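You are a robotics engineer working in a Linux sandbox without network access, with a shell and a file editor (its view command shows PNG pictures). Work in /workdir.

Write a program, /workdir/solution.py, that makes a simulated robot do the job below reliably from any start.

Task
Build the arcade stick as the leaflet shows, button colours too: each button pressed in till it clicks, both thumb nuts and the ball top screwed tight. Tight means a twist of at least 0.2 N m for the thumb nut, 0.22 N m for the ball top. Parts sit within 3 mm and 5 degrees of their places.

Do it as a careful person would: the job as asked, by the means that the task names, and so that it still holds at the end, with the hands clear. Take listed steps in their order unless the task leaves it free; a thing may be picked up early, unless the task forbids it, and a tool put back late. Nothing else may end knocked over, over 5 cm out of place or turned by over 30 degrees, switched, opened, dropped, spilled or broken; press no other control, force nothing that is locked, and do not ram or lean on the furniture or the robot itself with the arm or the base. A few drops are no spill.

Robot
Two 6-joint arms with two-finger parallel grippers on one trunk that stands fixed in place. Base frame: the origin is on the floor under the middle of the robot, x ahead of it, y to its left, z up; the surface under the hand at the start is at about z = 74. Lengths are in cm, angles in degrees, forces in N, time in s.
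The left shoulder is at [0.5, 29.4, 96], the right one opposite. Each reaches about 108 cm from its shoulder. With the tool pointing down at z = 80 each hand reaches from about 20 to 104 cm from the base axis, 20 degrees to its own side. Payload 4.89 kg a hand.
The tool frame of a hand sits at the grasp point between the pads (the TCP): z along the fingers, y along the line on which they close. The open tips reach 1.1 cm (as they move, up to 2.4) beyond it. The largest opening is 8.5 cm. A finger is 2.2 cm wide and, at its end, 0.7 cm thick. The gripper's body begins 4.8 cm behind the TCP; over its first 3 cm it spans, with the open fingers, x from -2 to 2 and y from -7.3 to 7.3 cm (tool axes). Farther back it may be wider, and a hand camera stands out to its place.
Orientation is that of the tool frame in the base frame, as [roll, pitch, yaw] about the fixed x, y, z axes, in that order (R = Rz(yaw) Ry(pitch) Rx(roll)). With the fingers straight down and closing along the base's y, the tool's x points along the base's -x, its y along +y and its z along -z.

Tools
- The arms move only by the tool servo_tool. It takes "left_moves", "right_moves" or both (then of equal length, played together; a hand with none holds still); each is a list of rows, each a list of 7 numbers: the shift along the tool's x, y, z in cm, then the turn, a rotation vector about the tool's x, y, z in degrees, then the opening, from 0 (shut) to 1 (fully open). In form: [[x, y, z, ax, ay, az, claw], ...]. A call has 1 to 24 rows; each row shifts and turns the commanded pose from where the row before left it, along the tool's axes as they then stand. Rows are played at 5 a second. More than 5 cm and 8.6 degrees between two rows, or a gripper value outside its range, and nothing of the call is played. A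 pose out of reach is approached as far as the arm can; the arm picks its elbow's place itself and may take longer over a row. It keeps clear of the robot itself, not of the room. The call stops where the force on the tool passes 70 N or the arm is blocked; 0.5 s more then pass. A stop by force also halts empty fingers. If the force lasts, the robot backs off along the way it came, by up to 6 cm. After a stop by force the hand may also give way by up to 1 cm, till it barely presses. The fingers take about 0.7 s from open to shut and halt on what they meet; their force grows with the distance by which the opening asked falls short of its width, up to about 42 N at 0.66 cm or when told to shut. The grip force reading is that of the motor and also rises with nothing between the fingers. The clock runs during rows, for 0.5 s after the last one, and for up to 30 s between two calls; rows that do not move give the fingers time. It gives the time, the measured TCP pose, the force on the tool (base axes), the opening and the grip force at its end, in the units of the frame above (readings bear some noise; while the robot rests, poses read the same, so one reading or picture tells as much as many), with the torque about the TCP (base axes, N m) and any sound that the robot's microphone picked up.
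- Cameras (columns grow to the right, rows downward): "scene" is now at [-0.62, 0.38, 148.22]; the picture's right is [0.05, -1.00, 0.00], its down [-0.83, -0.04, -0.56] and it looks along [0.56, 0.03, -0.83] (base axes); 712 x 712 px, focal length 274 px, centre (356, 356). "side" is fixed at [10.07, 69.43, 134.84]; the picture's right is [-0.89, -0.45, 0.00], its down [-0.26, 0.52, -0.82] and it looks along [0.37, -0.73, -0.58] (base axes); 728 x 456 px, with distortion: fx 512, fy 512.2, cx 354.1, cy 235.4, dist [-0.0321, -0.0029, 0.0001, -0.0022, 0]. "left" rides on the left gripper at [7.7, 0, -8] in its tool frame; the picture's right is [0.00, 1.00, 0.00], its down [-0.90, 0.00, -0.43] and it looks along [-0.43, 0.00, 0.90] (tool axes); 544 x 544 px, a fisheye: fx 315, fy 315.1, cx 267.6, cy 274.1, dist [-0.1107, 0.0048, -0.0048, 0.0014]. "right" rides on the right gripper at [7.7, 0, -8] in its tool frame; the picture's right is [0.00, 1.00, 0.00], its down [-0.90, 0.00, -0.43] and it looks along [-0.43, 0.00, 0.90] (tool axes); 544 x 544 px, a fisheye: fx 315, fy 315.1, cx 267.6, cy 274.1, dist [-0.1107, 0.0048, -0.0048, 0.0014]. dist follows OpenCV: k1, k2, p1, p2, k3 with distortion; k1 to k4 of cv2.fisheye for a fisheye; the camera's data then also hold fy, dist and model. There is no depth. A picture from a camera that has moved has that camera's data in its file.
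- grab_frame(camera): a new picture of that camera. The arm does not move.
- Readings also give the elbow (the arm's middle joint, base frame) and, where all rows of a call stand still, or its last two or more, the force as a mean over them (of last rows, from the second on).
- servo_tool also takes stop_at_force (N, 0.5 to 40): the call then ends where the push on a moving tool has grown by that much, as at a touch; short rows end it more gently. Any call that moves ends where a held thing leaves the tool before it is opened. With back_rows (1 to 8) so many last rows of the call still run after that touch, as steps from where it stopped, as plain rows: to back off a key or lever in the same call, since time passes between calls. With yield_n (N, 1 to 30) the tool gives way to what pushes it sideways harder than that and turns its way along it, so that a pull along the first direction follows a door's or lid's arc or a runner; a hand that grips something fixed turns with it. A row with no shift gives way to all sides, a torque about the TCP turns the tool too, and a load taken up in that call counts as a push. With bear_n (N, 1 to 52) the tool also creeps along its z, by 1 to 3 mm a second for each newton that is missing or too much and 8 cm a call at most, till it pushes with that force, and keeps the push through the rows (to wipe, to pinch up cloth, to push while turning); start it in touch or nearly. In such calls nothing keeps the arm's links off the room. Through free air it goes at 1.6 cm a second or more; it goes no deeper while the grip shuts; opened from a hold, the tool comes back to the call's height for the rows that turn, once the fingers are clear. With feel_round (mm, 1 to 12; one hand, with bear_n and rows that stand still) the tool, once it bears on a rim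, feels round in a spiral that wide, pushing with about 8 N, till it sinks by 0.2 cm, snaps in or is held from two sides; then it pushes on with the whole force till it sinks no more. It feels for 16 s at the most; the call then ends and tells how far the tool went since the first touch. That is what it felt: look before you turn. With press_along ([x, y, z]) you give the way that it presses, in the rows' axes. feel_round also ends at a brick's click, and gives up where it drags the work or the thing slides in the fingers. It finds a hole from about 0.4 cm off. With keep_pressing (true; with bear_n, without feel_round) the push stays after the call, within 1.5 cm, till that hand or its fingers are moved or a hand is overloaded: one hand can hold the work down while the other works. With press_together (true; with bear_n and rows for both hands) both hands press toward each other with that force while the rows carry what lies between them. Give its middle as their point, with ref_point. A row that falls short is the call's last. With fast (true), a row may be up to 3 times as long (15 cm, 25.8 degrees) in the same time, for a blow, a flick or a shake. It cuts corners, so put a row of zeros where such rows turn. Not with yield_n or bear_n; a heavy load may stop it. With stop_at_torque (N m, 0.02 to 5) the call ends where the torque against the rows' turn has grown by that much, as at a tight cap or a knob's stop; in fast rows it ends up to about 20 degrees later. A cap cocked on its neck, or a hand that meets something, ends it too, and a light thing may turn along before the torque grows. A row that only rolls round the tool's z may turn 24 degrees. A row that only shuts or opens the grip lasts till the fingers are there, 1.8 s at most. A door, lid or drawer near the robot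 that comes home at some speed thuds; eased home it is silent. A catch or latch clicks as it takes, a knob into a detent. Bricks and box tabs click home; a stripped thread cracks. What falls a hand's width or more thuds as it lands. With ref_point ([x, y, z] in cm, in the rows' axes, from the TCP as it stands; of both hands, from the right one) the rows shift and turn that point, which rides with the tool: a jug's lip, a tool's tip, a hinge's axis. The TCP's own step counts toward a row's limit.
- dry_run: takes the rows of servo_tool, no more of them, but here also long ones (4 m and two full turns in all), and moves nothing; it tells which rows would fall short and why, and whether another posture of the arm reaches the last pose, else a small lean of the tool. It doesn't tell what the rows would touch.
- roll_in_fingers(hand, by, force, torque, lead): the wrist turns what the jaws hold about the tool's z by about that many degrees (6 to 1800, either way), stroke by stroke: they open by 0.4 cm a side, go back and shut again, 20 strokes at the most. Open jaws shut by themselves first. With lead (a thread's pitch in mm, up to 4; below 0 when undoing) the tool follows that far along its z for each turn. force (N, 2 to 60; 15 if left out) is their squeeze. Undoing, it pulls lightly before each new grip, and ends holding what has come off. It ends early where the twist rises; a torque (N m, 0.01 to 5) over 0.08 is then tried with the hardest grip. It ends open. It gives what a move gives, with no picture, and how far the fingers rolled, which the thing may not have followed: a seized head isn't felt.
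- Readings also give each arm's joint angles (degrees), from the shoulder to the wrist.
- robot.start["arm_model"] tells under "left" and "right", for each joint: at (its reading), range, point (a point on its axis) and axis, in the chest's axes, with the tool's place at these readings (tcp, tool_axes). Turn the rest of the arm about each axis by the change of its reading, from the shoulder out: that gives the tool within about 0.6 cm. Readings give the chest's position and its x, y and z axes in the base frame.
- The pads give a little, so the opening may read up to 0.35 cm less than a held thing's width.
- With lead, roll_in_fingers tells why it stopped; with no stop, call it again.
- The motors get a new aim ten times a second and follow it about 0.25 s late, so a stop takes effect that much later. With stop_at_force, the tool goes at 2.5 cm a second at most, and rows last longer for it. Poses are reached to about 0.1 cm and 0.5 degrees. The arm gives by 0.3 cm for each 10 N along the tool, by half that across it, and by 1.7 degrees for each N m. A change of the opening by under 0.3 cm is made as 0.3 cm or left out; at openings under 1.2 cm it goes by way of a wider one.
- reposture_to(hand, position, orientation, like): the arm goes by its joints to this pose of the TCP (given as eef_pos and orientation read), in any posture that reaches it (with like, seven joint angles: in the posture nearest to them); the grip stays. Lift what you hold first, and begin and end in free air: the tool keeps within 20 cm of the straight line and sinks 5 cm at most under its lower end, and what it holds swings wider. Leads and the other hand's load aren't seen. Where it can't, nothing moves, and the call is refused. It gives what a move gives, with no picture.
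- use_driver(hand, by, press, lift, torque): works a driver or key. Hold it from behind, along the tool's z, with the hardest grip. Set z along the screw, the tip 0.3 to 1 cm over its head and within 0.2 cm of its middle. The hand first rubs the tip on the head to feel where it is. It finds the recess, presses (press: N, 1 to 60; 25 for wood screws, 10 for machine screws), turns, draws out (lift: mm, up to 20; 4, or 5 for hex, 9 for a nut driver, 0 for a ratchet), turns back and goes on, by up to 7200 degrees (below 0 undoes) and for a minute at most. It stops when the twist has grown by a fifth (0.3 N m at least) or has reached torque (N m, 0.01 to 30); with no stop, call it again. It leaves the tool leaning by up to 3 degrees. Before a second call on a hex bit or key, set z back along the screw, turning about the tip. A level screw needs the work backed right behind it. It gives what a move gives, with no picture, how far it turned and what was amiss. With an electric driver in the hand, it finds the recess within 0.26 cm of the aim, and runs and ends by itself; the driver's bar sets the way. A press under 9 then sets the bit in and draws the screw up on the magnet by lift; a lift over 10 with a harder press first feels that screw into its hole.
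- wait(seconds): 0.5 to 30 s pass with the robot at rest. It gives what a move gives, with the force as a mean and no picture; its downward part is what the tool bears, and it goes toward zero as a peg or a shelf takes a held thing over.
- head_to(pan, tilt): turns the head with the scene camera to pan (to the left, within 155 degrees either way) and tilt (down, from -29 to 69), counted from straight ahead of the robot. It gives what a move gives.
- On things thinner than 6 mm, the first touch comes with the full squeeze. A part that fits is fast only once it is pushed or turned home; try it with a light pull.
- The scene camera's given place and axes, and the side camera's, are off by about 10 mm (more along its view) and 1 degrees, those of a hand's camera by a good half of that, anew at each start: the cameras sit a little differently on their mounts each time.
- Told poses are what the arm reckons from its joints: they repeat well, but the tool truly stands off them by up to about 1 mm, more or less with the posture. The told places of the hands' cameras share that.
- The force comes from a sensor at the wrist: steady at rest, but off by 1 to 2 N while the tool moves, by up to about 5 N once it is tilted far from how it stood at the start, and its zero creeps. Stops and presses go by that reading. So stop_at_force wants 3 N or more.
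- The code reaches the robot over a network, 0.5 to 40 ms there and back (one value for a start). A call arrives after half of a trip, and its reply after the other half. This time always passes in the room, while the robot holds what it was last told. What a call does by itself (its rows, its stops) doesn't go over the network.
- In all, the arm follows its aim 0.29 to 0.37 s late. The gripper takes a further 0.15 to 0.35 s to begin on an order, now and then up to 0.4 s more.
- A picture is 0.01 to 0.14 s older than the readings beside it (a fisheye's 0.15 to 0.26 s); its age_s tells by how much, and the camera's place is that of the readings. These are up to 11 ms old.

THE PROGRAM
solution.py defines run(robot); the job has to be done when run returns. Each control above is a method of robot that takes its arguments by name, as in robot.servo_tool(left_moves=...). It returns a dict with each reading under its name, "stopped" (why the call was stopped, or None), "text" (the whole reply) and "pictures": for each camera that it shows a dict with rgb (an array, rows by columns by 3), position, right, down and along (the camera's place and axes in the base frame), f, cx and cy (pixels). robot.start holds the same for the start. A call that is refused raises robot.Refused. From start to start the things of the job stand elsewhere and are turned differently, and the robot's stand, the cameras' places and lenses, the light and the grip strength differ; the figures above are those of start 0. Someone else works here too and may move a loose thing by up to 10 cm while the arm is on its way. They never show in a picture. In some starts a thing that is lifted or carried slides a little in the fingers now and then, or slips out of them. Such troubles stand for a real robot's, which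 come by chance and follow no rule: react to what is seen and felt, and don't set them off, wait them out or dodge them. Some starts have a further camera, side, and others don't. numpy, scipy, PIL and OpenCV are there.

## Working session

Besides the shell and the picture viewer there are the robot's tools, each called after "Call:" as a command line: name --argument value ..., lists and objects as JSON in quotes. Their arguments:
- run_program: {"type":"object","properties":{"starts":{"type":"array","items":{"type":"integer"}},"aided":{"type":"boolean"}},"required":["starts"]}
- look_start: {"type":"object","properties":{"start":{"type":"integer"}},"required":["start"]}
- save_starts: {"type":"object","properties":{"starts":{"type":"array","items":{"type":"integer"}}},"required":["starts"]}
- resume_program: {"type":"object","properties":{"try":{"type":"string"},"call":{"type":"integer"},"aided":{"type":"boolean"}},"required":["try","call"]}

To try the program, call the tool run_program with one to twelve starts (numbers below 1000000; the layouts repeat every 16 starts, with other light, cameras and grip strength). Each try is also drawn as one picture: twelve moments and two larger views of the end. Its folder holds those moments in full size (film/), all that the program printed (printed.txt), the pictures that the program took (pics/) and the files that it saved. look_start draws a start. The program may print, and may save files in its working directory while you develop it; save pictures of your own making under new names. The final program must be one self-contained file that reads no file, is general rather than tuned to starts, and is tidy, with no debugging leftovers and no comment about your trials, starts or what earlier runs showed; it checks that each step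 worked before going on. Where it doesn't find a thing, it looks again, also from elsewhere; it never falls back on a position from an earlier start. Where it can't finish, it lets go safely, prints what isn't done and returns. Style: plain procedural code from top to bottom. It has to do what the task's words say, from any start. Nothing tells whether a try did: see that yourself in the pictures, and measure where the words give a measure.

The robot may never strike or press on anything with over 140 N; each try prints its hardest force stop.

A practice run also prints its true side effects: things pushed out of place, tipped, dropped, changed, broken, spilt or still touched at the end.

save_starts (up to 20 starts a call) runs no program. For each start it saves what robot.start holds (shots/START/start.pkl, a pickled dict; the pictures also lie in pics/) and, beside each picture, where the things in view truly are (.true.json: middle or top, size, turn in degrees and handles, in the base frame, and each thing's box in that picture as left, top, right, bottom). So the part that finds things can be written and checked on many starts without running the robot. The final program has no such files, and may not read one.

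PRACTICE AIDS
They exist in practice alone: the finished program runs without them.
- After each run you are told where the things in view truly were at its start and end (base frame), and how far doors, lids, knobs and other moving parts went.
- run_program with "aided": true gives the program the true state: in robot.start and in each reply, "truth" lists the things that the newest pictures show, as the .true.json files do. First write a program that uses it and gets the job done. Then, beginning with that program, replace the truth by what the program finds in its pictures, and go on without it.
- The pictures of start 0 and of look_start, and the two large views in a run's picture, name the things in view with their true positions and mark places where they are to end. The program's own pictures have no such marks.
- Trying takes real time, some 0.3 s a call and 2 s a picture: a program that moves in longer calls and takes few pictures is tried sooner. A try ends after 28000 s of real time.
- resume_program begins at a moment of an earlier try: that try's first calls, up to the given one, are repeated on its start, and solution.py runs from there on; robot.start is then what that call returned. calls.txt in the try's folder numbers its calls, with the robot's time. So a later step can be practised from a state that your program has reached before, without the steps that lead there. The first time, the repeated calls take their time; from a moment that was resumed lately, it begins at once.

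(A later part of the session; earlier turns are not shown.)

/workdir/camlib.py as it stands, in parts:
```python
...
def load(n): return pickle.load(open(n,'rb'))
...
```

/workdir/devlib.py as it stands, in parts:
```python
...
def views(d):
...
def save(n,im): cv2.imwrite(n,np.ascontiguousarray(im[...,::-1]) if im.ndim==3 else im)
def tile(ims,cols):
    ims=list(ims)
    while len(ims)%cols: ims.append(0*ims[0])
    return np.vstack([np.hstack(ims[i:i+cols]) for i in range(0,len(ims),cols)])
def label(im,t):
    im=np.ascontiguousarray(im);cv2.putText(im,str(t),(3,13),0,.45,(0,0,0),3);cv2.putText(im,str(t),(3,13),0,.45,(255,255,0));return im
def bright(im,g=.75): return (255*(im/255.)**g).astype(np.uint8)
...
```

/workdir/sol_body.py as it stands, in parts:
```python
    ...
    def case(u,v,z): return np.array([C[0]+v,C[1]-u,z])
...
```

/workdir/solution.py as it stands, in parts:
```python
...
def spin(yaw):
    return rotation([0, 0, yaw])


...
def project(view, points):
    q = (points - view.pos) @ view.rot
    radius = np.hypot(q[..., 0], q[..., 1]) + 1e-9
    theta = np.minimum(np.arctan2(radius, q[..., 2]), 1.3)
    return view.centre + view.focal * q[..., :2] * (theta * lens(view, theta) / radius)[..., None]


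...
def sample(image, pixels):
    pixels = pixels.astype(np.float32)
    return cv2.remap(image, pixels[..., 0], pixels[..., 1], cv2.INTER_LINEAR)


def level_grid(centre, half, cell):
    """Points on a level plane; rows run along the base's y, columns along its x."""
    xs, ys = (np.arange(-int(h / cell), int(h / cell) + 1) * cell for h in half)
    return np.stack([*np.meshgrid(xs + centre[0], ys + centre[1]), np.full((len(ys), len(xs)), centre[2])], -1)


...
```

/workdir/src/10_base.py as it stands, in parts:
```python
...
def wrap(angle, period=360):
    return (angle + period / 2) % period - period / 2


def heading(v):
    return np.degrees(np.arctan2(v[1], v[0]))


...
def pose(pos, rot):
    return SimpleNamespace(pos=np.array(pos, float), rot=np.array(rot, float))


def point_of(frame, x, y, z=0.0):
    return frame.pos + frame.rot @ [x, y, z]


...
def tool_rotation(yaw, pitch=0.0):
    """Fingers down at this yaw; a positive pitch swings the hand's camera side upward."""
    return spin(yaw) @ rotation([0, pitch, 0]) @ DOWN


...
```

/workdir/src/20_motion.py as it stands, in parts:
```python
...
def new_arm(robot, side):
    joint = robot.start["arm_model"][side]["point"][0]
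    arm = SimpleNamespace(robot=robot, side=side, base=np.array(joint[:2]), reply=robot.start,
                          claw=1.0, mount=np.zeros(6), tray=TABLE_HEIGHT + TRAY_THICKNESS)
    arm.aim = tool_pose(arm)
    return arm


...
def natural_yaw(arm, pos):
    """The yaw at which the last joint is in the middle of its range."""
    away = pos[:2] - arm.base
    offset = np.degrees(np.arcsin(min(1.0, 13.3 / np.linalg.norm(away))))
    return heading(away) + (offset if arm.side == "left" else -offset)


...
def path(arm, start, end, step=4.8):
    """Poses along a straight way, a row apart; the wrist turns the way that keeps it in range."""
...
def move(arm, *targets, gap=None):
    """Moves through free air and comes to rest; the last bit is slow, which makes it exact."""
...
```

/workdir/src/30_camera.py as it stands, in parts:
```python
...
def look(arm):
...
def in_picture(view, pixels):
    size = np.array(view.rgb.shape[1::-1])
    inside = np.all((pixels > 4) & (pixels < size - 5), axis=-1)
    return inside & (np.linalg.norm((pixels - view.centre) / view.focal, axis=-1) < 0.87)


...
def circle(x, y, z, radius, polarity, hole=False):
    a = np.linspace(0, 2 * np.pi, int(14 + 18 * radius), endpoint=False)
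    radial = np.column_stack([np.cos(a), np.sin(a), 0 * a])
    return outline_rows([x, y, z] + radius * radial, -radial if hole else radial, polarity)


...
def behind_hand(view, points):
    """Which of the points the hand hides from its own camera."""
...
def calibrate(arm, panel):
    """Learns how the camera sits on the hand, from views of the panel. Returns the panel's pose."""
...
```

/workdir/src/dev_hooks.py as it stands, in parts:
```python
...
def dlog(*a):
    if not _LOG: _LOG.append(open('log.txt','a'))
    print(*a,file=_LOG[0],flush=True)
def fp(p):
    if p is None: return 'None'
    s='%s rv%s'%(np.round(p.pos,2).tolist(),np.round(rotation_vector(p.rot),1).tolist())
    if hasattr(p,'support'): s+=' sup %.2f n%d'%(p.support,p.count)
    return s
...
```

View /workdir/tmp/a.png

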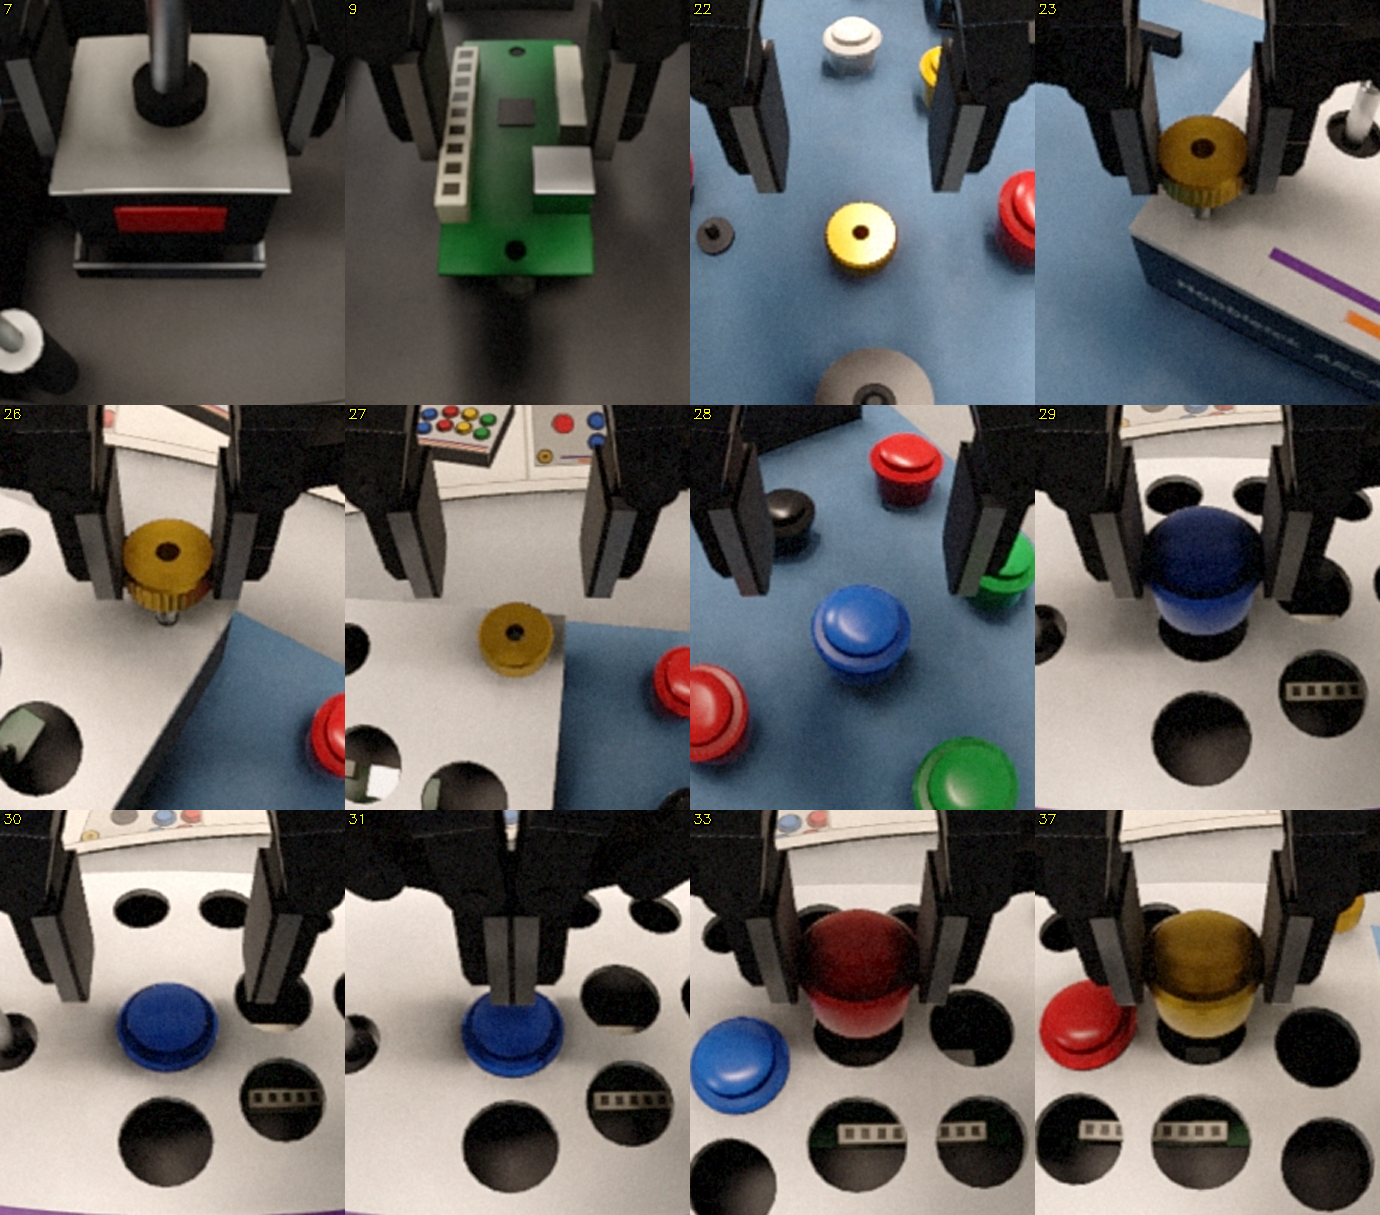

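```bash
cd /workdir && sed -n '/#69 /,/#93 /p' runs/007_start1/log.txt | grep 'set_gap\|feel_tow\|TRUTH' | cut -c1-220; echo; sed -n '/#41 /,/#55 /p' runs/007_start6/log.txt | cut -c1-200; python3 - <<'E'
import pickle
s=pickle.load(open('shots/0/start.pkl','rb'))
print(s['arm_model']['right']['range'], s['arm_model']['right']['at'])
import cv2,glob,numpy as np
from devlib import *
ims=[]
for k in range(16):
    f=glob.glob(f'shots/{k}/pics/*right.png')[0]
    ims.append(label(cv2.resize(cv2.imread(f)[::-1,::-1,::-1][90:,:],None,fx=.68,fy=.68,interpolation=cv2.INTER_AREA),k))
save('tmp/a.png',tile(ims,4))
E
```

```text
#72 128/334 R feel_towards<grab {'stop_at_force': 6} [40.48, -5.89, 81.95] [-179.9, 0.0, -90.0] F [0.3, -0.8, 1.6] Tz 0.02 g 3.92 0.2 stopped in row 4 (right hand): TOUCH
#73 129/337 R set_gap<grab  [40.47, -5.89, 81.95] [-179.9, 0.0, -90.0] F [0.4, -0.2, 0.1] Tz 0.02 g 0.0 16.5 
#78 134/348 R feel_towards<grab {'stop_at_force': 6} [40.53, -5.86, 81.94] [-179.8, 0.0, -90.0] F [-1.6, -1.2, 1.9] Tz 0.01 g 3.89 0.0 stopped in row 4 (right hand): TOUCH
#79 136/352 R set_gap<grab  [40.53, -5.86, 81.95] [-179.8, 0.0, -90.0] F [-0.4, -0.5, -0.2] Tz -0.01 g 0.0 17.1 
#84 141/361 R feel_towards<grab {'stop_at_force': 6} [40.41, -5.97, 81.92] [179.8, 0.0, -90.0] F [-0.1, -0.4, 1.1] Tz 0.04 g 3.89 0.1 stopped in row 4 (right hand): TOUCH
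#85 142/365 R set_gap<grab  [40.42, -5.97, 81.92] [179.8, 0.0, -90.0] F [0.0, 0.1, 0.3] Tz 0.02 g 0.0 17.1 
#92 152/378 R feel_towards {'stop_at_force': 4} [44.79, 10.83, 82.4] [-179.9, -0.1, -150.0] F [0.0, 0.0, -0.4] Tz 0.01 g 3.89 0.0 

#41 62/123 L set_gap  [53.33, 36.09, 78.07] [-179.6, -0.1, -79.4] F [-0.3, -0.4, 0.7] Tz 0.0 g 4.88 23.2 
      TRUTH top panel [51.4, 35.3, 76.6] y4 t0
#42 64/127 L move<rise  [53.31, 36.08, 86.43] [-179.8, -0.1, -79.4] F [-0.1, -0.1, -2.1] Tz -0.02 g 4.88 23.3 
      TRUTH top panel [51.4, 35.3, 85.0] y4 t0
#43     pic 11 measure
panel [51.22, 35.22, 85.27] rv[-0.3, 0.3, 4.6] sup 0.93 n280
#44 68/137 L move  [56.69, 7.88, 86.56] [-179.2, -0.2, -173.7] F [-0.2, -0.1, -1.7] Tz -0.01 g 4.88 23.9 
      TRUTH top panel [56.1, 9.9, 85.1] y-90 t0
#45     pic 12 measure
panel [55.9, 9.84, 85.33] rv[-0.5, -0.1, -89.8] sup 0.91 n278
#46 70/143 L move  [56.81, 8.05, 83.04] [-179.7, 0.3, -173.8] F [-0.1, 0.1, -1.2] Tz 0.01 g 4.88 23.5 
      TRUTH top panel [56.2, 10.1, 81.6] y-90 t0
#47     pic 13 measure
panel [56.02, 10.04, 81.83] rv[0.2, -0.2, -89.8] sup 0.97 n296
#48 71/148 L move<seat  [56.72, 8.06, 82.89] [-179.6, -0.2, -174.3] F [-0.1, 0.0, -1.3] Tz 0.0 g 4.88 23.2 
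      TRUTH top panel [56.1, 10.1, 81.4] y-91 t0
#49     pic 14 seat
#50 72/153 L feel_towards<seat {'stop_at_force': 4} [56.8, 8.05, 82.28] [-179.9, -0.1, -174.2] F [-0.1, -0.1, -1.5] Tz -0.01 g 4.88 23.3 stopped in row 5 (left hand): TOUCH
      TRUTH top panel [56.2, 10.1, 80.8] y-91 t0
#51 80/178 L press<seat {'bear_n': 10, 'feel_round': 3} [56.87, 7.95, 81.63] [179.7, 0.1, -174.7] F [-0.1, -0.6, 0.3] Tz -0.02 g 4.84 23.1 the left tool went since the first touch: [0.06, -0.12, -0.37
      TRUTH top panel [56.3, 10.0, 80.3] y-91 t3
#52     pic 15 measure
panel [56.11, 9.94, 80.56] rv[-0.9, 3.5, -90.4] sup 0.97 n289
#53 81/185 L set_gap  [56.87, 7.95, 81.64] [179.7, 0.1, -174.7] F [0.0, -0.1, 0.2] Tz -0.01 g 7.0 0.0 
      TRUTH top panel [56.3, 10.1, 80.3] y-92 t5
#54 83/186 L move<rise  [56.87, 7.85, 88.97] [179.7, 0.1, -174.7] F [0.0, -0.3, -0.4] Tz -0.01 g 7.0 0.2 
#55     pic 16 
[[-170.0, 170.0], [-95.0, 112.0], [0.0, 0.0], [2.0, 164.0], [-66.0, 273.0], [-170.0, 170.0], [-175.0, 175.0]] [-4.07, -2.71, 0.0, 108.44, 105.98, 90.15, -4.23]
```

View /workdir/tmp/a.png

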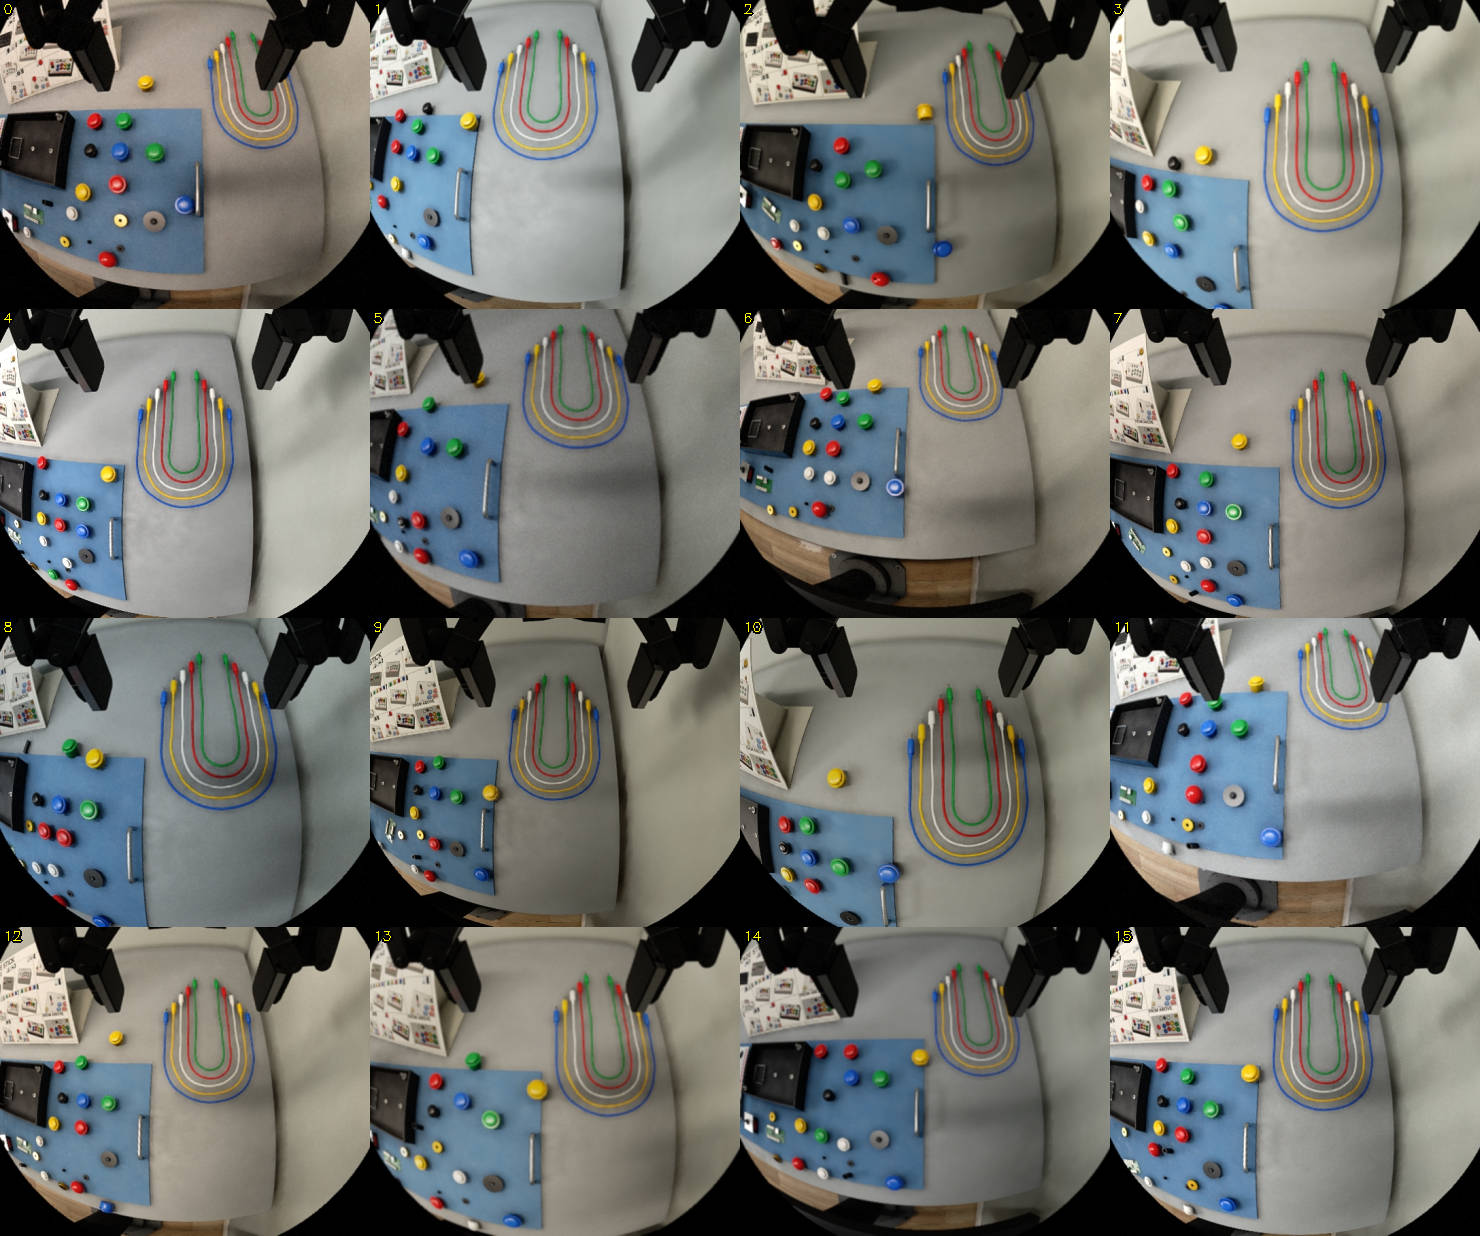

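```bash
cd /workdir && python3 - <<'E'
import json,glob,numpy as np
for k in range(16):
    T={}
    for f in glob.glob(f'shots/{k}/pics/*.true.json'):
        d=json.load(open(f)); d=d if isinstance(d,list) else d.get('things',d)
        for t in d: T[(t['name'],tuple(t.get('centre') or t.get('middle')))]=t
    w=[c for n,c in T if n=='dust washer'][0]; o=np.array(w[:2])-[44.2,-26.5]; case=o+[56,5]
    out=[]
    L=list(T.items())
    for (n,c),t in L:
        if n in('top panel',):continue
        q=np.abs(np.array(c[:2])-case)-[8,12.5]; d=np.linalg.norm(np.maximum(q,0))
        nb=min((np.hypot(c[0]-c2[0],c[1]-c2[1]),n2) for (n2,c2),_ in L if c2!=c)
        s=''
        if d<3.2 or (d<5.5 and n in('lever unit','encoder board')): s+=' case%.1f'%d
        if nb[0]<4.2 or (nb[0]<6.5 and n in('lever unit','encoder board')): s+=' %s%.1f'%(nb[1].split()[0],nb[0])
        if t['tilt']>3: s+=' t%d'%t['tilt']
        if c[0]<27 or c[0]>76: s+=' far'
        if s: out.append('%s(%.0f,%.0f,%.1f)%s'%(n.replace(' arcade button','').split()[-1],*c,s))
    print(k,case.round(0),len(T),'; '.join(out))
E
```

```text
0 [56.  5.] 16 
1 [51.  0.] 16 board(35,-2,75.2) shaft4.5; unit(38,8,78.6) case5.2; sleeve(39,-2,76.2) thumb3.7; nut(40,-6,75.3) case2.5 shaft3.7
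2 [56. 10.] 16 board(44,9,75.2) case4.5; unit(43,21,78.6) case4.7; sleeve(32,-12,74.6) t90; nut(33,-6,75.0) t38; top(34,-20,76.3) t152; blue(42,-31,75.7) t17; yellow(69,-28,75.6) t82
3 [46.  5.] 16 board(30,4,75.2) thumb5.2; unit(26,15,78.6) far; sleeve(24,2,76.2) far; nut(35,2,75.3) case3.1; top(25,-13,76.3) far; red(24,-4,76.0) far
4 [56.  5.] 16 board(40,4,75.2) shaft6.1; unit(44,12,78.6) case4.5; nut(45,-0,75.3) case2.9; nut(33,-6,75.0) t37
5 [66. 10.] 16 board(48,7,75.2) thumb6.0; nut(43,4,74.8) t7; yellow(82,-22,75.4) far; green(76,-12,76.0) far
6 [56. 10.] 16 board(40,8,75.2) shaft5.3
7 [46. 10.] 16 sleeve(24,-10,76.2) far; nut(26,-4,75.3) far; blue(25,-21,76.0) far; red(54,-6,76.0) case3.1
8 [46. 10.] 16 unit(26,22,78.6) far; sleeve(58,-0,74.6) t90; nut(40,-6,75.3) case3.1; top(25,-12,76.3) far; blue(24,-22,76.0) far; yellow(22,7,75.8) t19 far; green(58,-15,75.8) t19
9 [51.  5.] 16 board(37,-0,75.2) thumb6.4
10 [46. 10.] 16 board(30,8,75.2) shaft4.2; unit(26,18,78.6) far; sleeve(26,8,76.2) far; nut(23,-5,74.9) t25 far
11 [56. 10.] 16 board(40,8,75.2) thumb6.0; sleeve(34,-14,76.2) thumb4.0; nut(38,-13,75.3) shaft4.0; yellow(68,-23,75.7) t18
12 [56. 10.] 16 nut(33,-8,75.0) t40; blue(31,-20,75.6) t82
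13 [46. 10.] 16 unit(33,18,78.6) case5.1; sleeve(42,-4,76.2) case1.9; nut(35,1,75.3) case3.0; top(24,7,76.3) far; blue(26,-25,76.0) far; red(25,-8,76.0) far; green(58,-17,75.7) t17
14 [51. 10.] 16 board(35,8,75.2) thumb4.5; nut(28,8,75.1) t43
15 [56. 10.] 16 nut(45,7,75.3) case2.6
```

```bash
cd /workdir && OMP_NUM_THREADS=1 python3 devlib.py runs/007_start0 4 1.9 185,140,365,340 54 55 56 57 58 59 60 61 62 63 24 32
```

```text
(no output)
```

View /workdir/tmp/a.png

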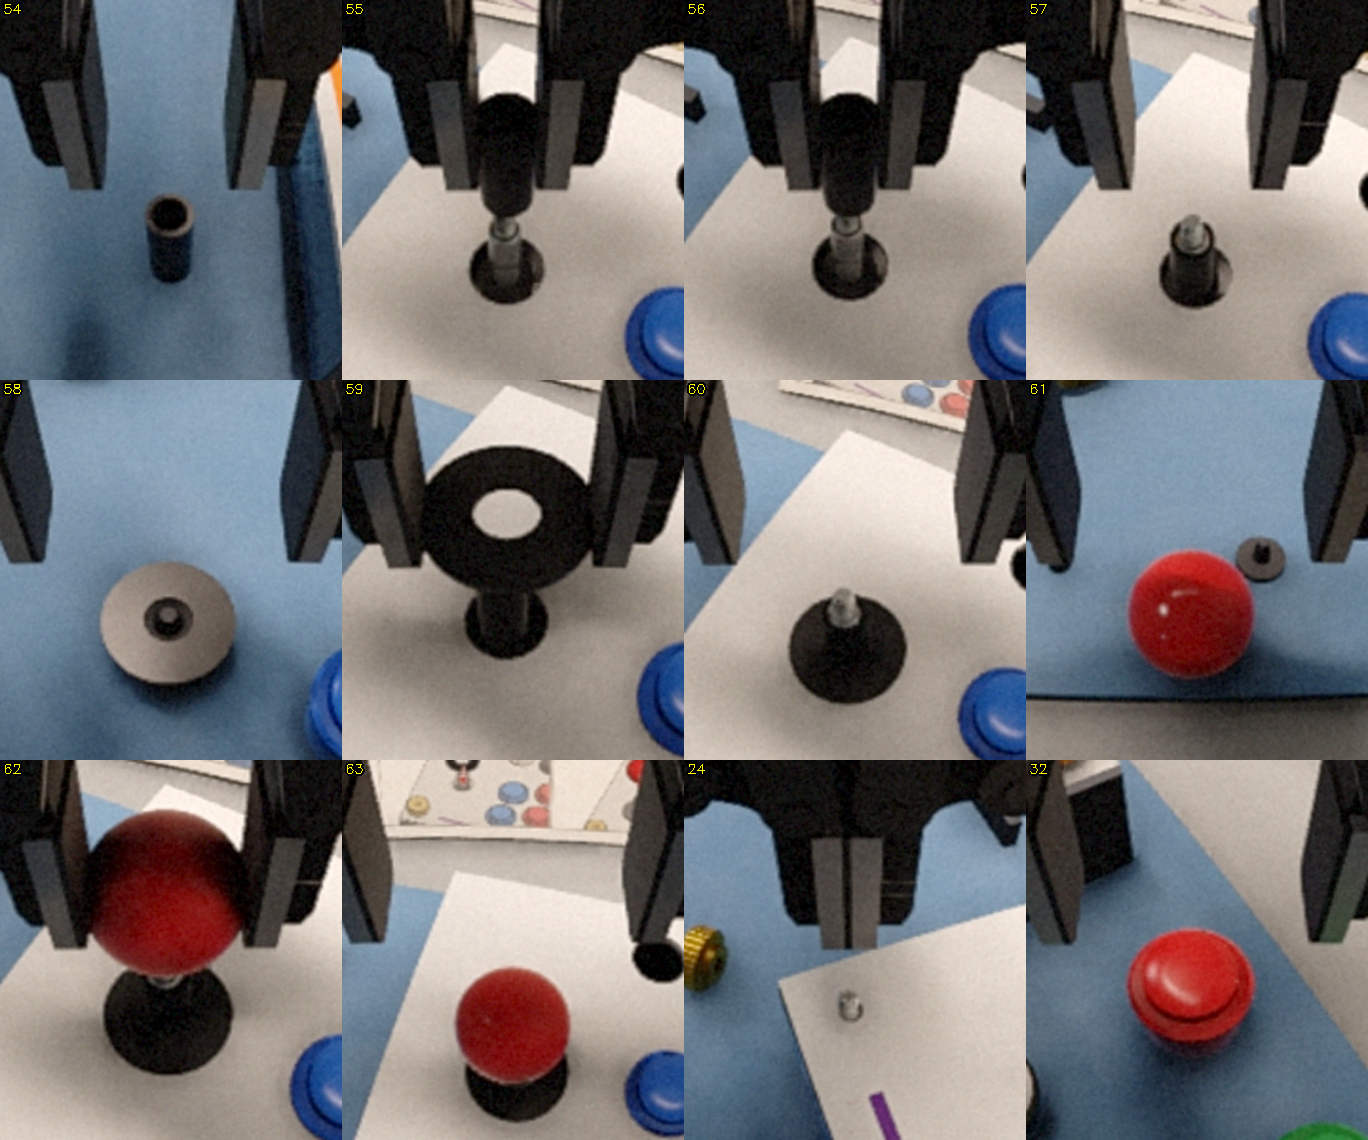

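```bash
cd /workdir && cat > mk.sh <<'E'
#!/bin/sh
# usage: mk.sh [extra.py]  -> lib.py (no hooks) and solution.py (with hooks)
cat src/[1-8]*.py > lib.py
if [ -n "$1" ]; then cat lib.py $1 src/dev_hooks.py > solution.py; else cat src/[1-9]*.py src/dev_hooks.py > solution.py; fi
python3 -m py_compile solution.py
E
chmod +x mk.sh; cat src/[1-8]*.py > lib.py; OMP_NUM_THREADS=1 python3 - <<'E'
from lib import *; from devlib import *
V=views('runs/007_start0')
def rect(v,c,yaw,half,cell):
    g=level_grid([0,0,0],half,cell)[::-1]@spin(yaw).T+c
    im=bright(sample(ld(v).rgb,project(v,g)))
    h,w=im.shape[:2]
    for k in range(-int(half[0]),int(half[0])+1): cv2.line(im,(int(w//2+k/cell),0),(int(w//2+k/cell),8),(255,255,0));cv2.line(im,(int(w//2+k/cell),h-9),(int(w//2+k/cell),h),(255,255,0))
    for k in range(-int(half[1]),int(half[1])+1): cv2.line(im,(0,int(h//2+k/cell)),(8,int(h//2+k/cell)),(255,255,0));cv2.line(im,(w-9,int(h//2+k/cell)),(w,int(h//2+k/cell)),(255,255,0))
    return im
a=[rect(V[8],[40.05,3.5,z+.03],-90,(5,3),1/60) for z in(74.76,75.8)]+[rect(V[10],[56.05,1,z+.03],-90,(5,3),1/60) for z in(75.96,77)]
b=[rect(V[10],[56.05,5,z],-90,(15,9),1/20) for z in(79.33,76.2)]
save('tmp/a.png',tile(a+b,2))
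E
```

```text
(no output)
```

View /workdir/tmp/a.png

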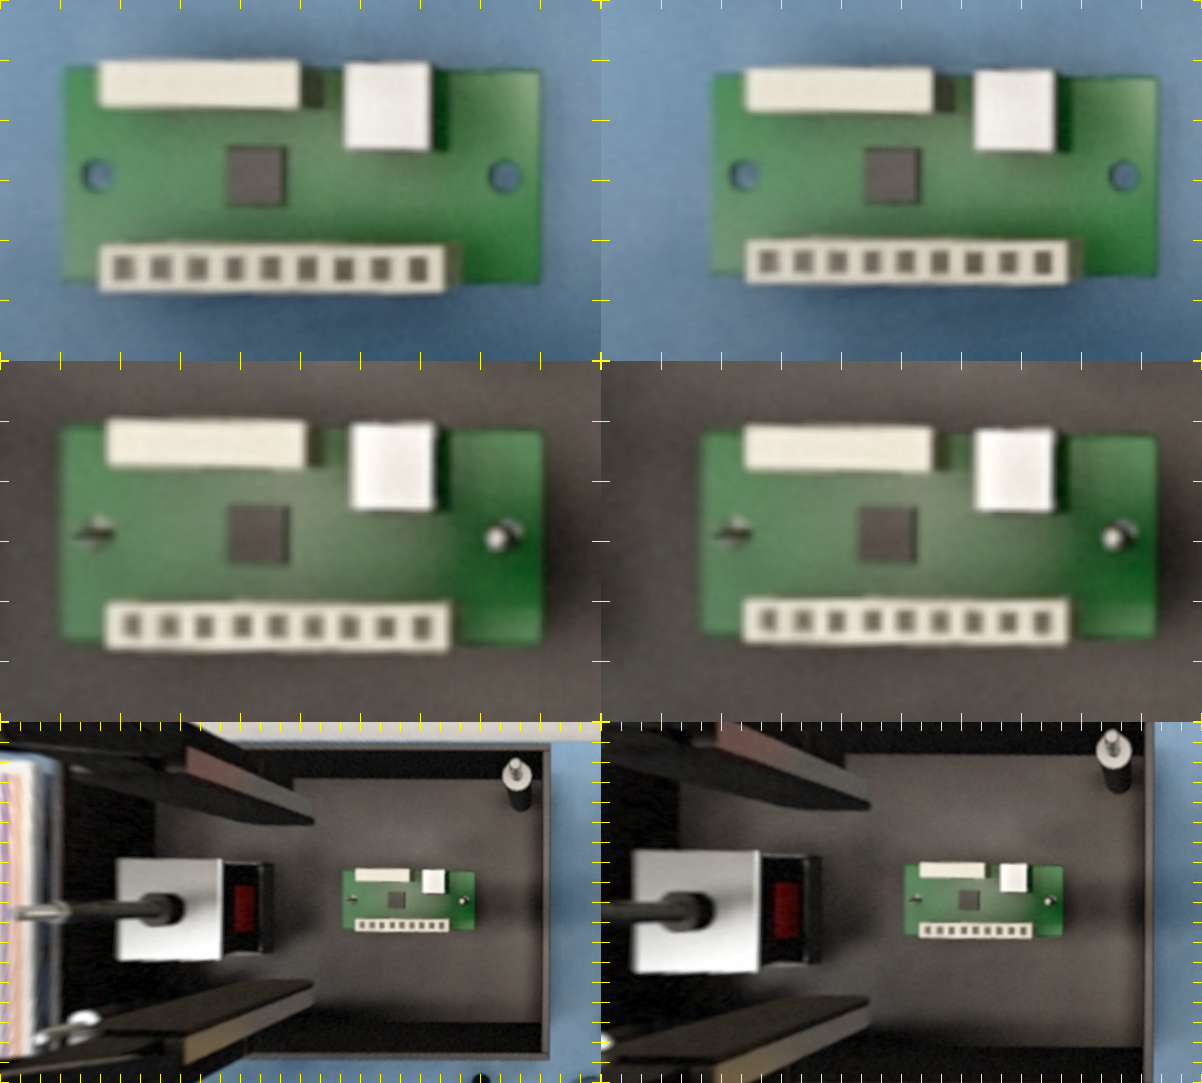

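```bash
cd /workdir && cat > src/40_blobs.py <<'E'
# ---------------------------------------------------------------- patches of colour

def colour_masks(rgb, ground):
    """Which pixels show something red, yellow, green, blue or plain (white to black) on this ground."""
    rgb, ground = rgb.astype(np.float32) + 6, ground.astype(np.float32) + 6
    r, g, b = rgb.transpose(2, 0, 1)
    masks = {"red": (r > 1.6 * g) & (r > 1.6 * b) & (r > 40),
             "yellow": (r > 1.6 * b) & (g > 1.4 * b) & (r <= 1.6 * g) & (r > 0.9 * g) & (r > 45),
             "green": (g > 1.4 * r) & (g > 1.2 * b) & (g > 35),
             "blue": (b > 1.6 * g) & (b > 2.2 * r) & (b > 45)}
    contrast = np.log(rgb / ground)
    level = contrast.mean(2)
    greyer = (contrast[..., 0] - contrast[..., 2] > 0.35) & (b < 1.35 * r)
    masks["plain"] = (greyer | (level < -0.8) | ((level > 0.14) & (b < 1.35 * r))) & ~np.any(list(masks.values()), 0)
    return masks


def find_blobs(view, white, centre, half, cell=0.12):
    grid = level_grid(centre, half, cell)
    pixels = project(view, grid)
    image = cv2.GaussianBlur(sample(view.rgb, pixels), (0, 0), 0.8)
    image = np.clip(image / white, 0, 255).astype(np.uint8)
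    masks = colour_masks(image, cv2.medianBlur(image, int(9 / cell) | 1))
    coarse = grid[::4, ::4]
    hidden = behind_hand(view, coarse.reshape(-1, 3)).reshape(coarse.shape[:2])
    hidden = cv2.dilate(cv2.resize(hidden.astype(np.uint8), grid.shape[1::-1]), np.ones((9, 9)))
    seen = in_picture(view, pixels) & (hidden == 0)
    blobs = []
    for colour, mask in masks.items():
        mask = cv2.morphologyEx((mask & seen).astype(np.uint8), cv2.MORPH_CLOSE, np.ones((3, 3)))
        contours, _ = cv2.findContours(mask, cv2.RETR_CCOMP, cv2.CHAIN_APPROX_SIMPLE)
        cv2.drawContours(mask, [c for c in contours if cv2.contourArea(c) * cell ** 2 < 3], -1, 1, -1)
        depth = cv2.distanceTransform(np.pad(mask, 1), cv2.DIST_L2, 5)[1:-1, 1:-1] * cell
        while depth.max() > 0.42:
            _, radius, _, (column, row) = cv2.minMaxLoc(depth)
            cv2.circle(depth, (column, row), int((radius + 0.9) / cell), 0, -1)
            blobs.append(SimpleNamespace(colour=colour, pos=grid[row, column], radius=radius))
    return blobs, image, masks
E
cat src/[1-8]*.py > lib.py; cat > tmp/b0.py <<'E'
import sys; sys.path.insert(0,'/workdir')
from lib import *; from devlib import *
import pickle
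ims=[]
for k in map(int,sys.argv[1:]):
    s=pickle.load(open(f'shots/{k}/start.pkl','rb'))
    class R:
        start=s
        def grab_frame(self,camera): return s
    arm=new_arm(R(),'right'); v=look(arm)
    bl,im,m=find_blobs(v,np.ones(3),[50,-15,76.1],(30,28),.15)
    im=im.copy()
    for b in bl: cv2.circle(im,(int((b.pos[0]-20)/.15),int((b.pos[1]+43)/.15)),int(b.radius/.15)+2,dict(red=(255,0,0),yellow=(255,255,0),green=(0,255,0),blue=(0,0,255),plain=(255,0,255))[b.colour],1)
    ims.append(label(im[::-1,::-1].transpose(1,0,2),k))
save('tmp/a.png',tile(ims,4))
E
OMP_NUM_THREADS=1 python3 tmp/b0.py 0 2 5 6 11 12 13 14
```

```text
(no output)
```

View /workdir/tmp/a.png

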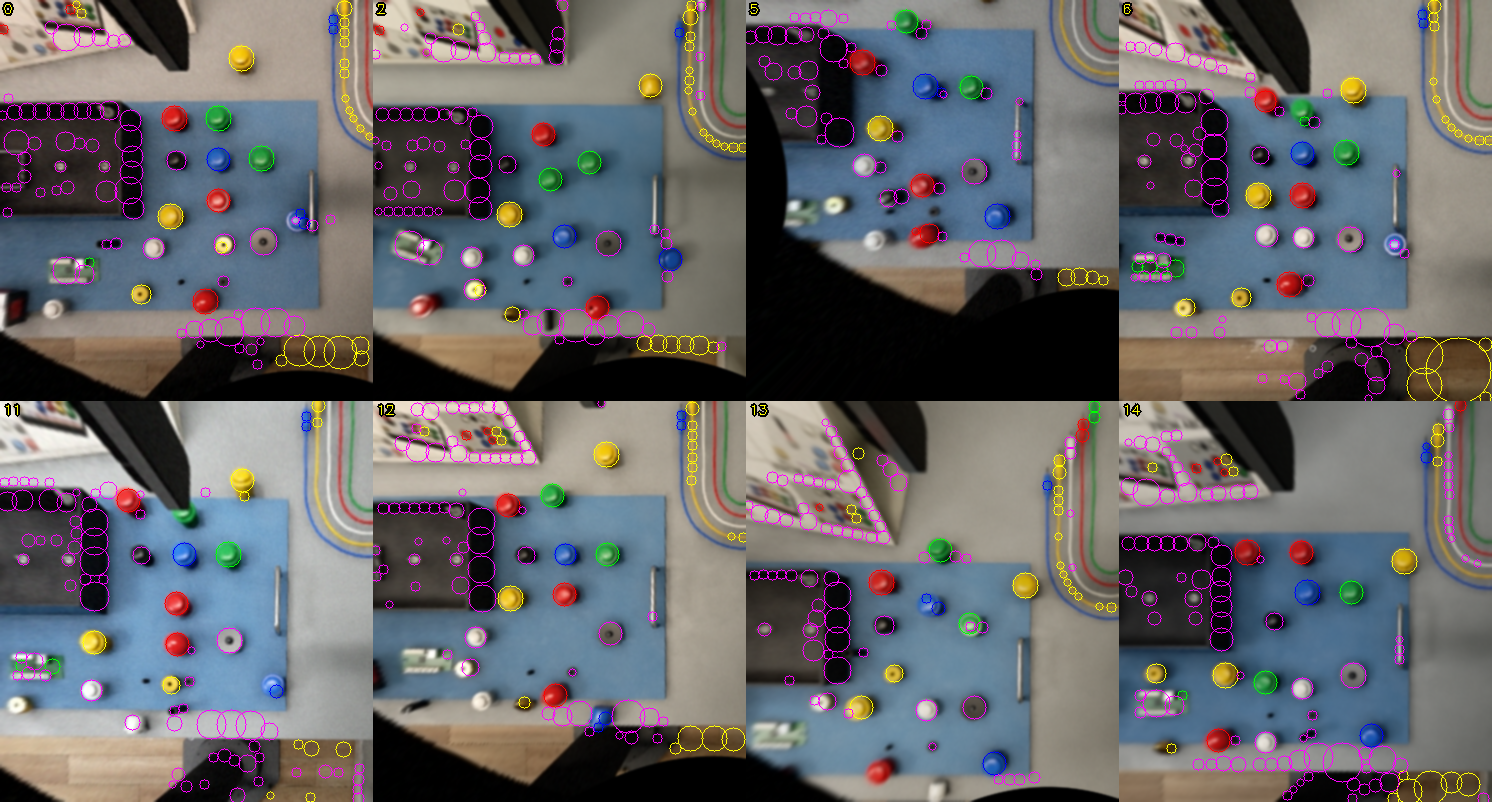

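```bash
cd /workdir && cat > src/40_blobs.py <<'E'
# ---------------------------------------------------------------- patches of colour

def tints(rgb):
    """For each colour, how strongly each pixel shows it, and from what strength on that counts."""
    r, g, b = np.moveaxis(np.log(rgb.astype(np.float32) + 8), -1, 0)
    return {"red": (np.maximum(r - np.maximum(g, b), 0.1), 0.35),
            "yellow": (np.maximum(np.minimum(r, g) - b, 0.1), 0.2),
            "green": (np.maximum(g - np.maximum(r, b), 0.0), 0.12),
            "blue": (np.maximum(b - g, 0.0), 0.15),
            "white": (np.minimum(np.minimum(r, g), b), 0.14),
            "black": (-np.maximum(np.maximum(r, g), b), 0.55)}


def standing_out(strength, length):
    """What is left of the strength when all that runs on for this many cells is taken off."""
    ground = []
    for angle in range(0, 180, 15):
        line = np.zeros((2 * (length // 2) + 1,) * 2, np.uint8)
        end = np.round(spin(angle)[:2, 0] * (length // 2)).astype(int)
        cv2.line(line, tuple((length // 2 - end).tolist()), tuple((length // 2 + end).tolist()), 1)
        ground.append(cv2.morphologyEx(strength, cv2.MORPH_OPEN, line))
    return strength - np.max(ground, 0)


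def find_blobs(view, centre, half, cell=0.15):
    grid = level_grid(centre, half, cell)
    pixels = project(view, grid)
    image = cv2.GaussianBlur(sample(view.rgb, pixels), (0, 0), 0.9)
    coarse = grid[::4, ::4]
    hidden = behind_hand(view, coarse.reshape(-1, 3)).reshape(coarse.shape[:2])
    hidden = cv2.dilate(cv2.resize(hidden.astype(np.uint8), grid.shape[1::-1]), np.ones((7, 7)))
    seen = in_picture(view, pixels) & (hidden == 0)
    blobs = []
    for colour, (strength, least) in tints(image).items():
        strength = standing_out(strength, int(8 / cell))
        mask = cv2.morphologyEx(((strength > least) & seen).astype(np.uint8), cv2.MORPH_CLOSE, np.ones((3, 3)))
        cv2.drawContours(mask, cv2.findContours(mask, cv2.RETR_EXTERNAL, cv2.CHAIN_APPROX_SIMPLE)[0], -1, 1, -1)
        depth = cv2.distanceTransform(np.pad(mask, 1), cv2.DIST_L2, 5)[1:-1, 1:-1] * cell
        depth = cv2.GaussianBlur(depth, (0, 0), 0.7) + 0.06
        while depth.max() > (0.45 if colour == "black" else 0.8):
            _, radius, _, (column, row) = cv2.minMaxLoc(depth)
            cv2.circle(depth, (column, row), int((radius + 1.0) / cell), 0, -1)
            blobs.append(SimpleNamespace(colour=colour, pos=grid[row, column], radius=radius, view=view))
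    return blobs
E
cat src/[1-8]*.py > lib.py; cat > tmp/b0.py <<'E'
import sys; sys.path.insert(0,'/workdir')
from lib import *; from devlib import *
import pickle,time
ims=[]
for k in map(int,sys.argv[1:]):
    s=pickle.load(open(f'shots/{k}/start.pkl','rb'))
    class R:
        start=s
        def grab_frame(self,camera): return s
    arm=new_arm(R(),'right'); v=look(arm);t=time.time()
    bl=find_blobs(v,[50,-15,76.1],(30,28));print(time.time()-t,end=' ')
    im=sample(v.rgb,project(v,level_grid([50,-15,76.1],(30,28),.15)))
    for b in bl: cv2.circle(im,(int((b.pos[0]-20)/.15),int((b.pos[1]+43)/.15)),int(b.radius/.15)+2,dict(red=(255,0,0),yellow=(255,255,0),green=(0,255,0),blue=(0,0,255),white=(0,255,255),black=(255,0,255))[b.colour],1)
    ims.append(label(im[::-1,::-1].transpose(1,0,2),k))
save('tmp/a.png',tile(ims,4))
E
OMP_NUM_THREADS=1 python3 tmp/b0.py 0 2 5 6 11 12 13 14
```

```text
0.2493293285369873 0.23277544975280762 0.23227286338806152 0.2330174446105957 0.23448491096496582 0.23916125297546387 0.23538756370544434 0.23759031295776367 
```

View /workdir/tmp/a.png

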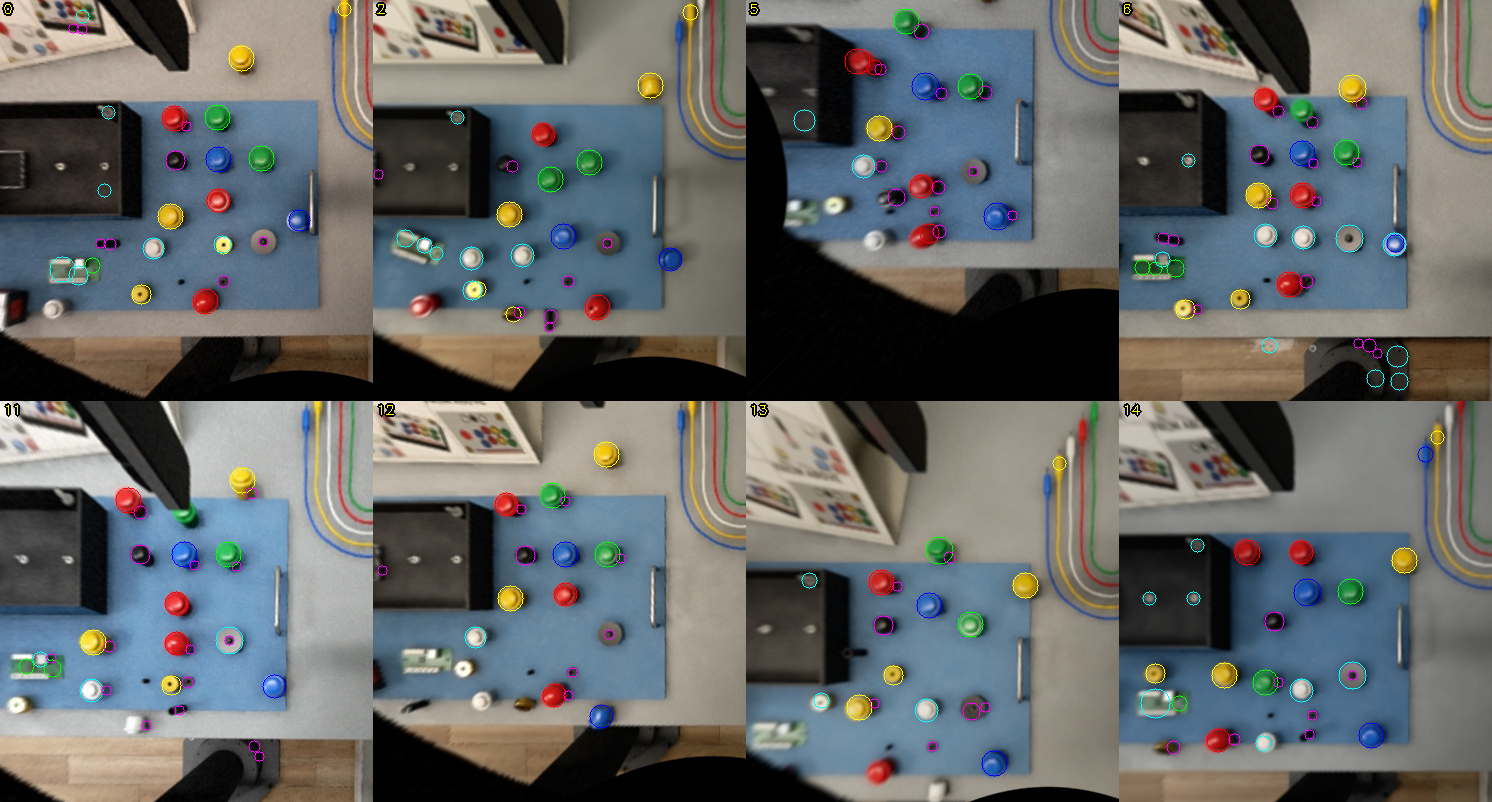

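```bash
cd /workdir && python3 - <<'E'
s=open('src/40_blobs.py').read()
s=s.replace('''            "black": (-np''','''            "grey": (np.minimum(r - b, -0.1), 0.3),
            "black": (-np''')
open('src/40_blobs.py','w').write(s)
E
cat > exp2.py <<'E'
def P(p,yaw,pitch=0): return pose(p,tool_rotation(yaw,pitch))
def overview(a,p): move(a,P(p,0));return look(a)
def surveyl(a,p): move(a,P(p,0));return look(a)
def close(a,p,turns=(-35,35),z=86.5):
    p=np.array([p[0],p[1],z]);n=natural_yaw(a,p)
    if abs(wrap(heading(-a.aim.rot[:,0])-n-turns[0]))>abs(wrap(heading(-a.aim.rot[:,0])-n-turns[-1])): turns=turns[::-1]
    for t in turns: move(a,P(p,n+t),gap=8.5);look(a)
def hover(a,p,yaw): move(a,P(p,yaw));look(a)
def run(robot):
    L,R=new_arm(robot,'left'),new_arm(robot,'right')
    TT=robot.start['truth'];T={t['name']:t for t in TT}
    o=np.array(T['dust washer']['centre'])-[44.2,-26.5,75.7]
    case=pose(o+[56,5,79.3],spin(-90));dlog('case',fp(case))
    move(R,P([45,-48,104],0))
    overview(L,[52,22,104])
    p0=pose(o+[51.5,30.5,76.8],np.eye(3))
    move(L,P(p0.pos+[0,0,15],0))
    panel=calibrate(L,p0); dlog('calib',L.mount.round(2),fp(panel))
    surveyl(L,point_of(case,-14,-10,14));surveyl(L,point_of(case,4,-10,14))
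    close(L,T['lever unit']['centre'],(-125,-35,35,125),87);close(L,T['encoder board']['centre'],z=87)
    hover(L,point_of(case,4,0,7),90);hover(L,point_of(case,2,.7,7),10);hover(L,point_of(case,-7.5,-.5,6),0)
    move(L,P([40,55,100],0));move(R,P([45,-20,100],0));move(R,P(p0.pos+[0,0,15],0))
    panel=calibrate(R,p0); dlog('calib',R.mount.round(2),fp(panel));move(R,P(p0.pos+[0,0,15],0))
    blobs=[]
    for u,v in[(-14,-10),(5,-10),(25,-10),(25,14),(4,12)]:
        view=surveyl(R,point_of(case,u,v,14));blobs+=find_blobs(view,point_of(case,u,v-4,-3.2),(19,19))
    goals=[np.array(t['centre']) for t in TT if t['name'] not in('top panel','lever unit','encoder board')]
    skip=[np.array(T[n]['centre']) for n in('lever unit','encoder board')]
    for b in sorted(blobs,key=lambda b:-b.radius):
        q=(b.pos-case.pos)@case.rot
        if abs(q[0])<13.5 and abs(q[1])<9 or q[0]<-17 or q[0]>42 or q[1]<-28 or (q[1]>12.5 and q[0]<24) or b.radius<.7: continue
        if any(np.linalg.norm(b.pos[:2]-g[:2])<2.6 for g in goals) or any(np.linalg.norm(b.pos[:2]-g[:2])<4.3 for g in skip): continue
        goals.append(b.pos);dlog('extra',b.colour,b.pos.round(1),round(b.radius,2))
    goals=goals[:21]
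    move(R,P(point_of(case,4,0,9),0))
    while goals:
        k=int(np.argmin([np.linalg.norm(g[:2]-R.aim.pos[:2]) for g in goals]));close(R,goals.pop(k))
E
./mk.sh exp2.py
```

```text
(no output)
```

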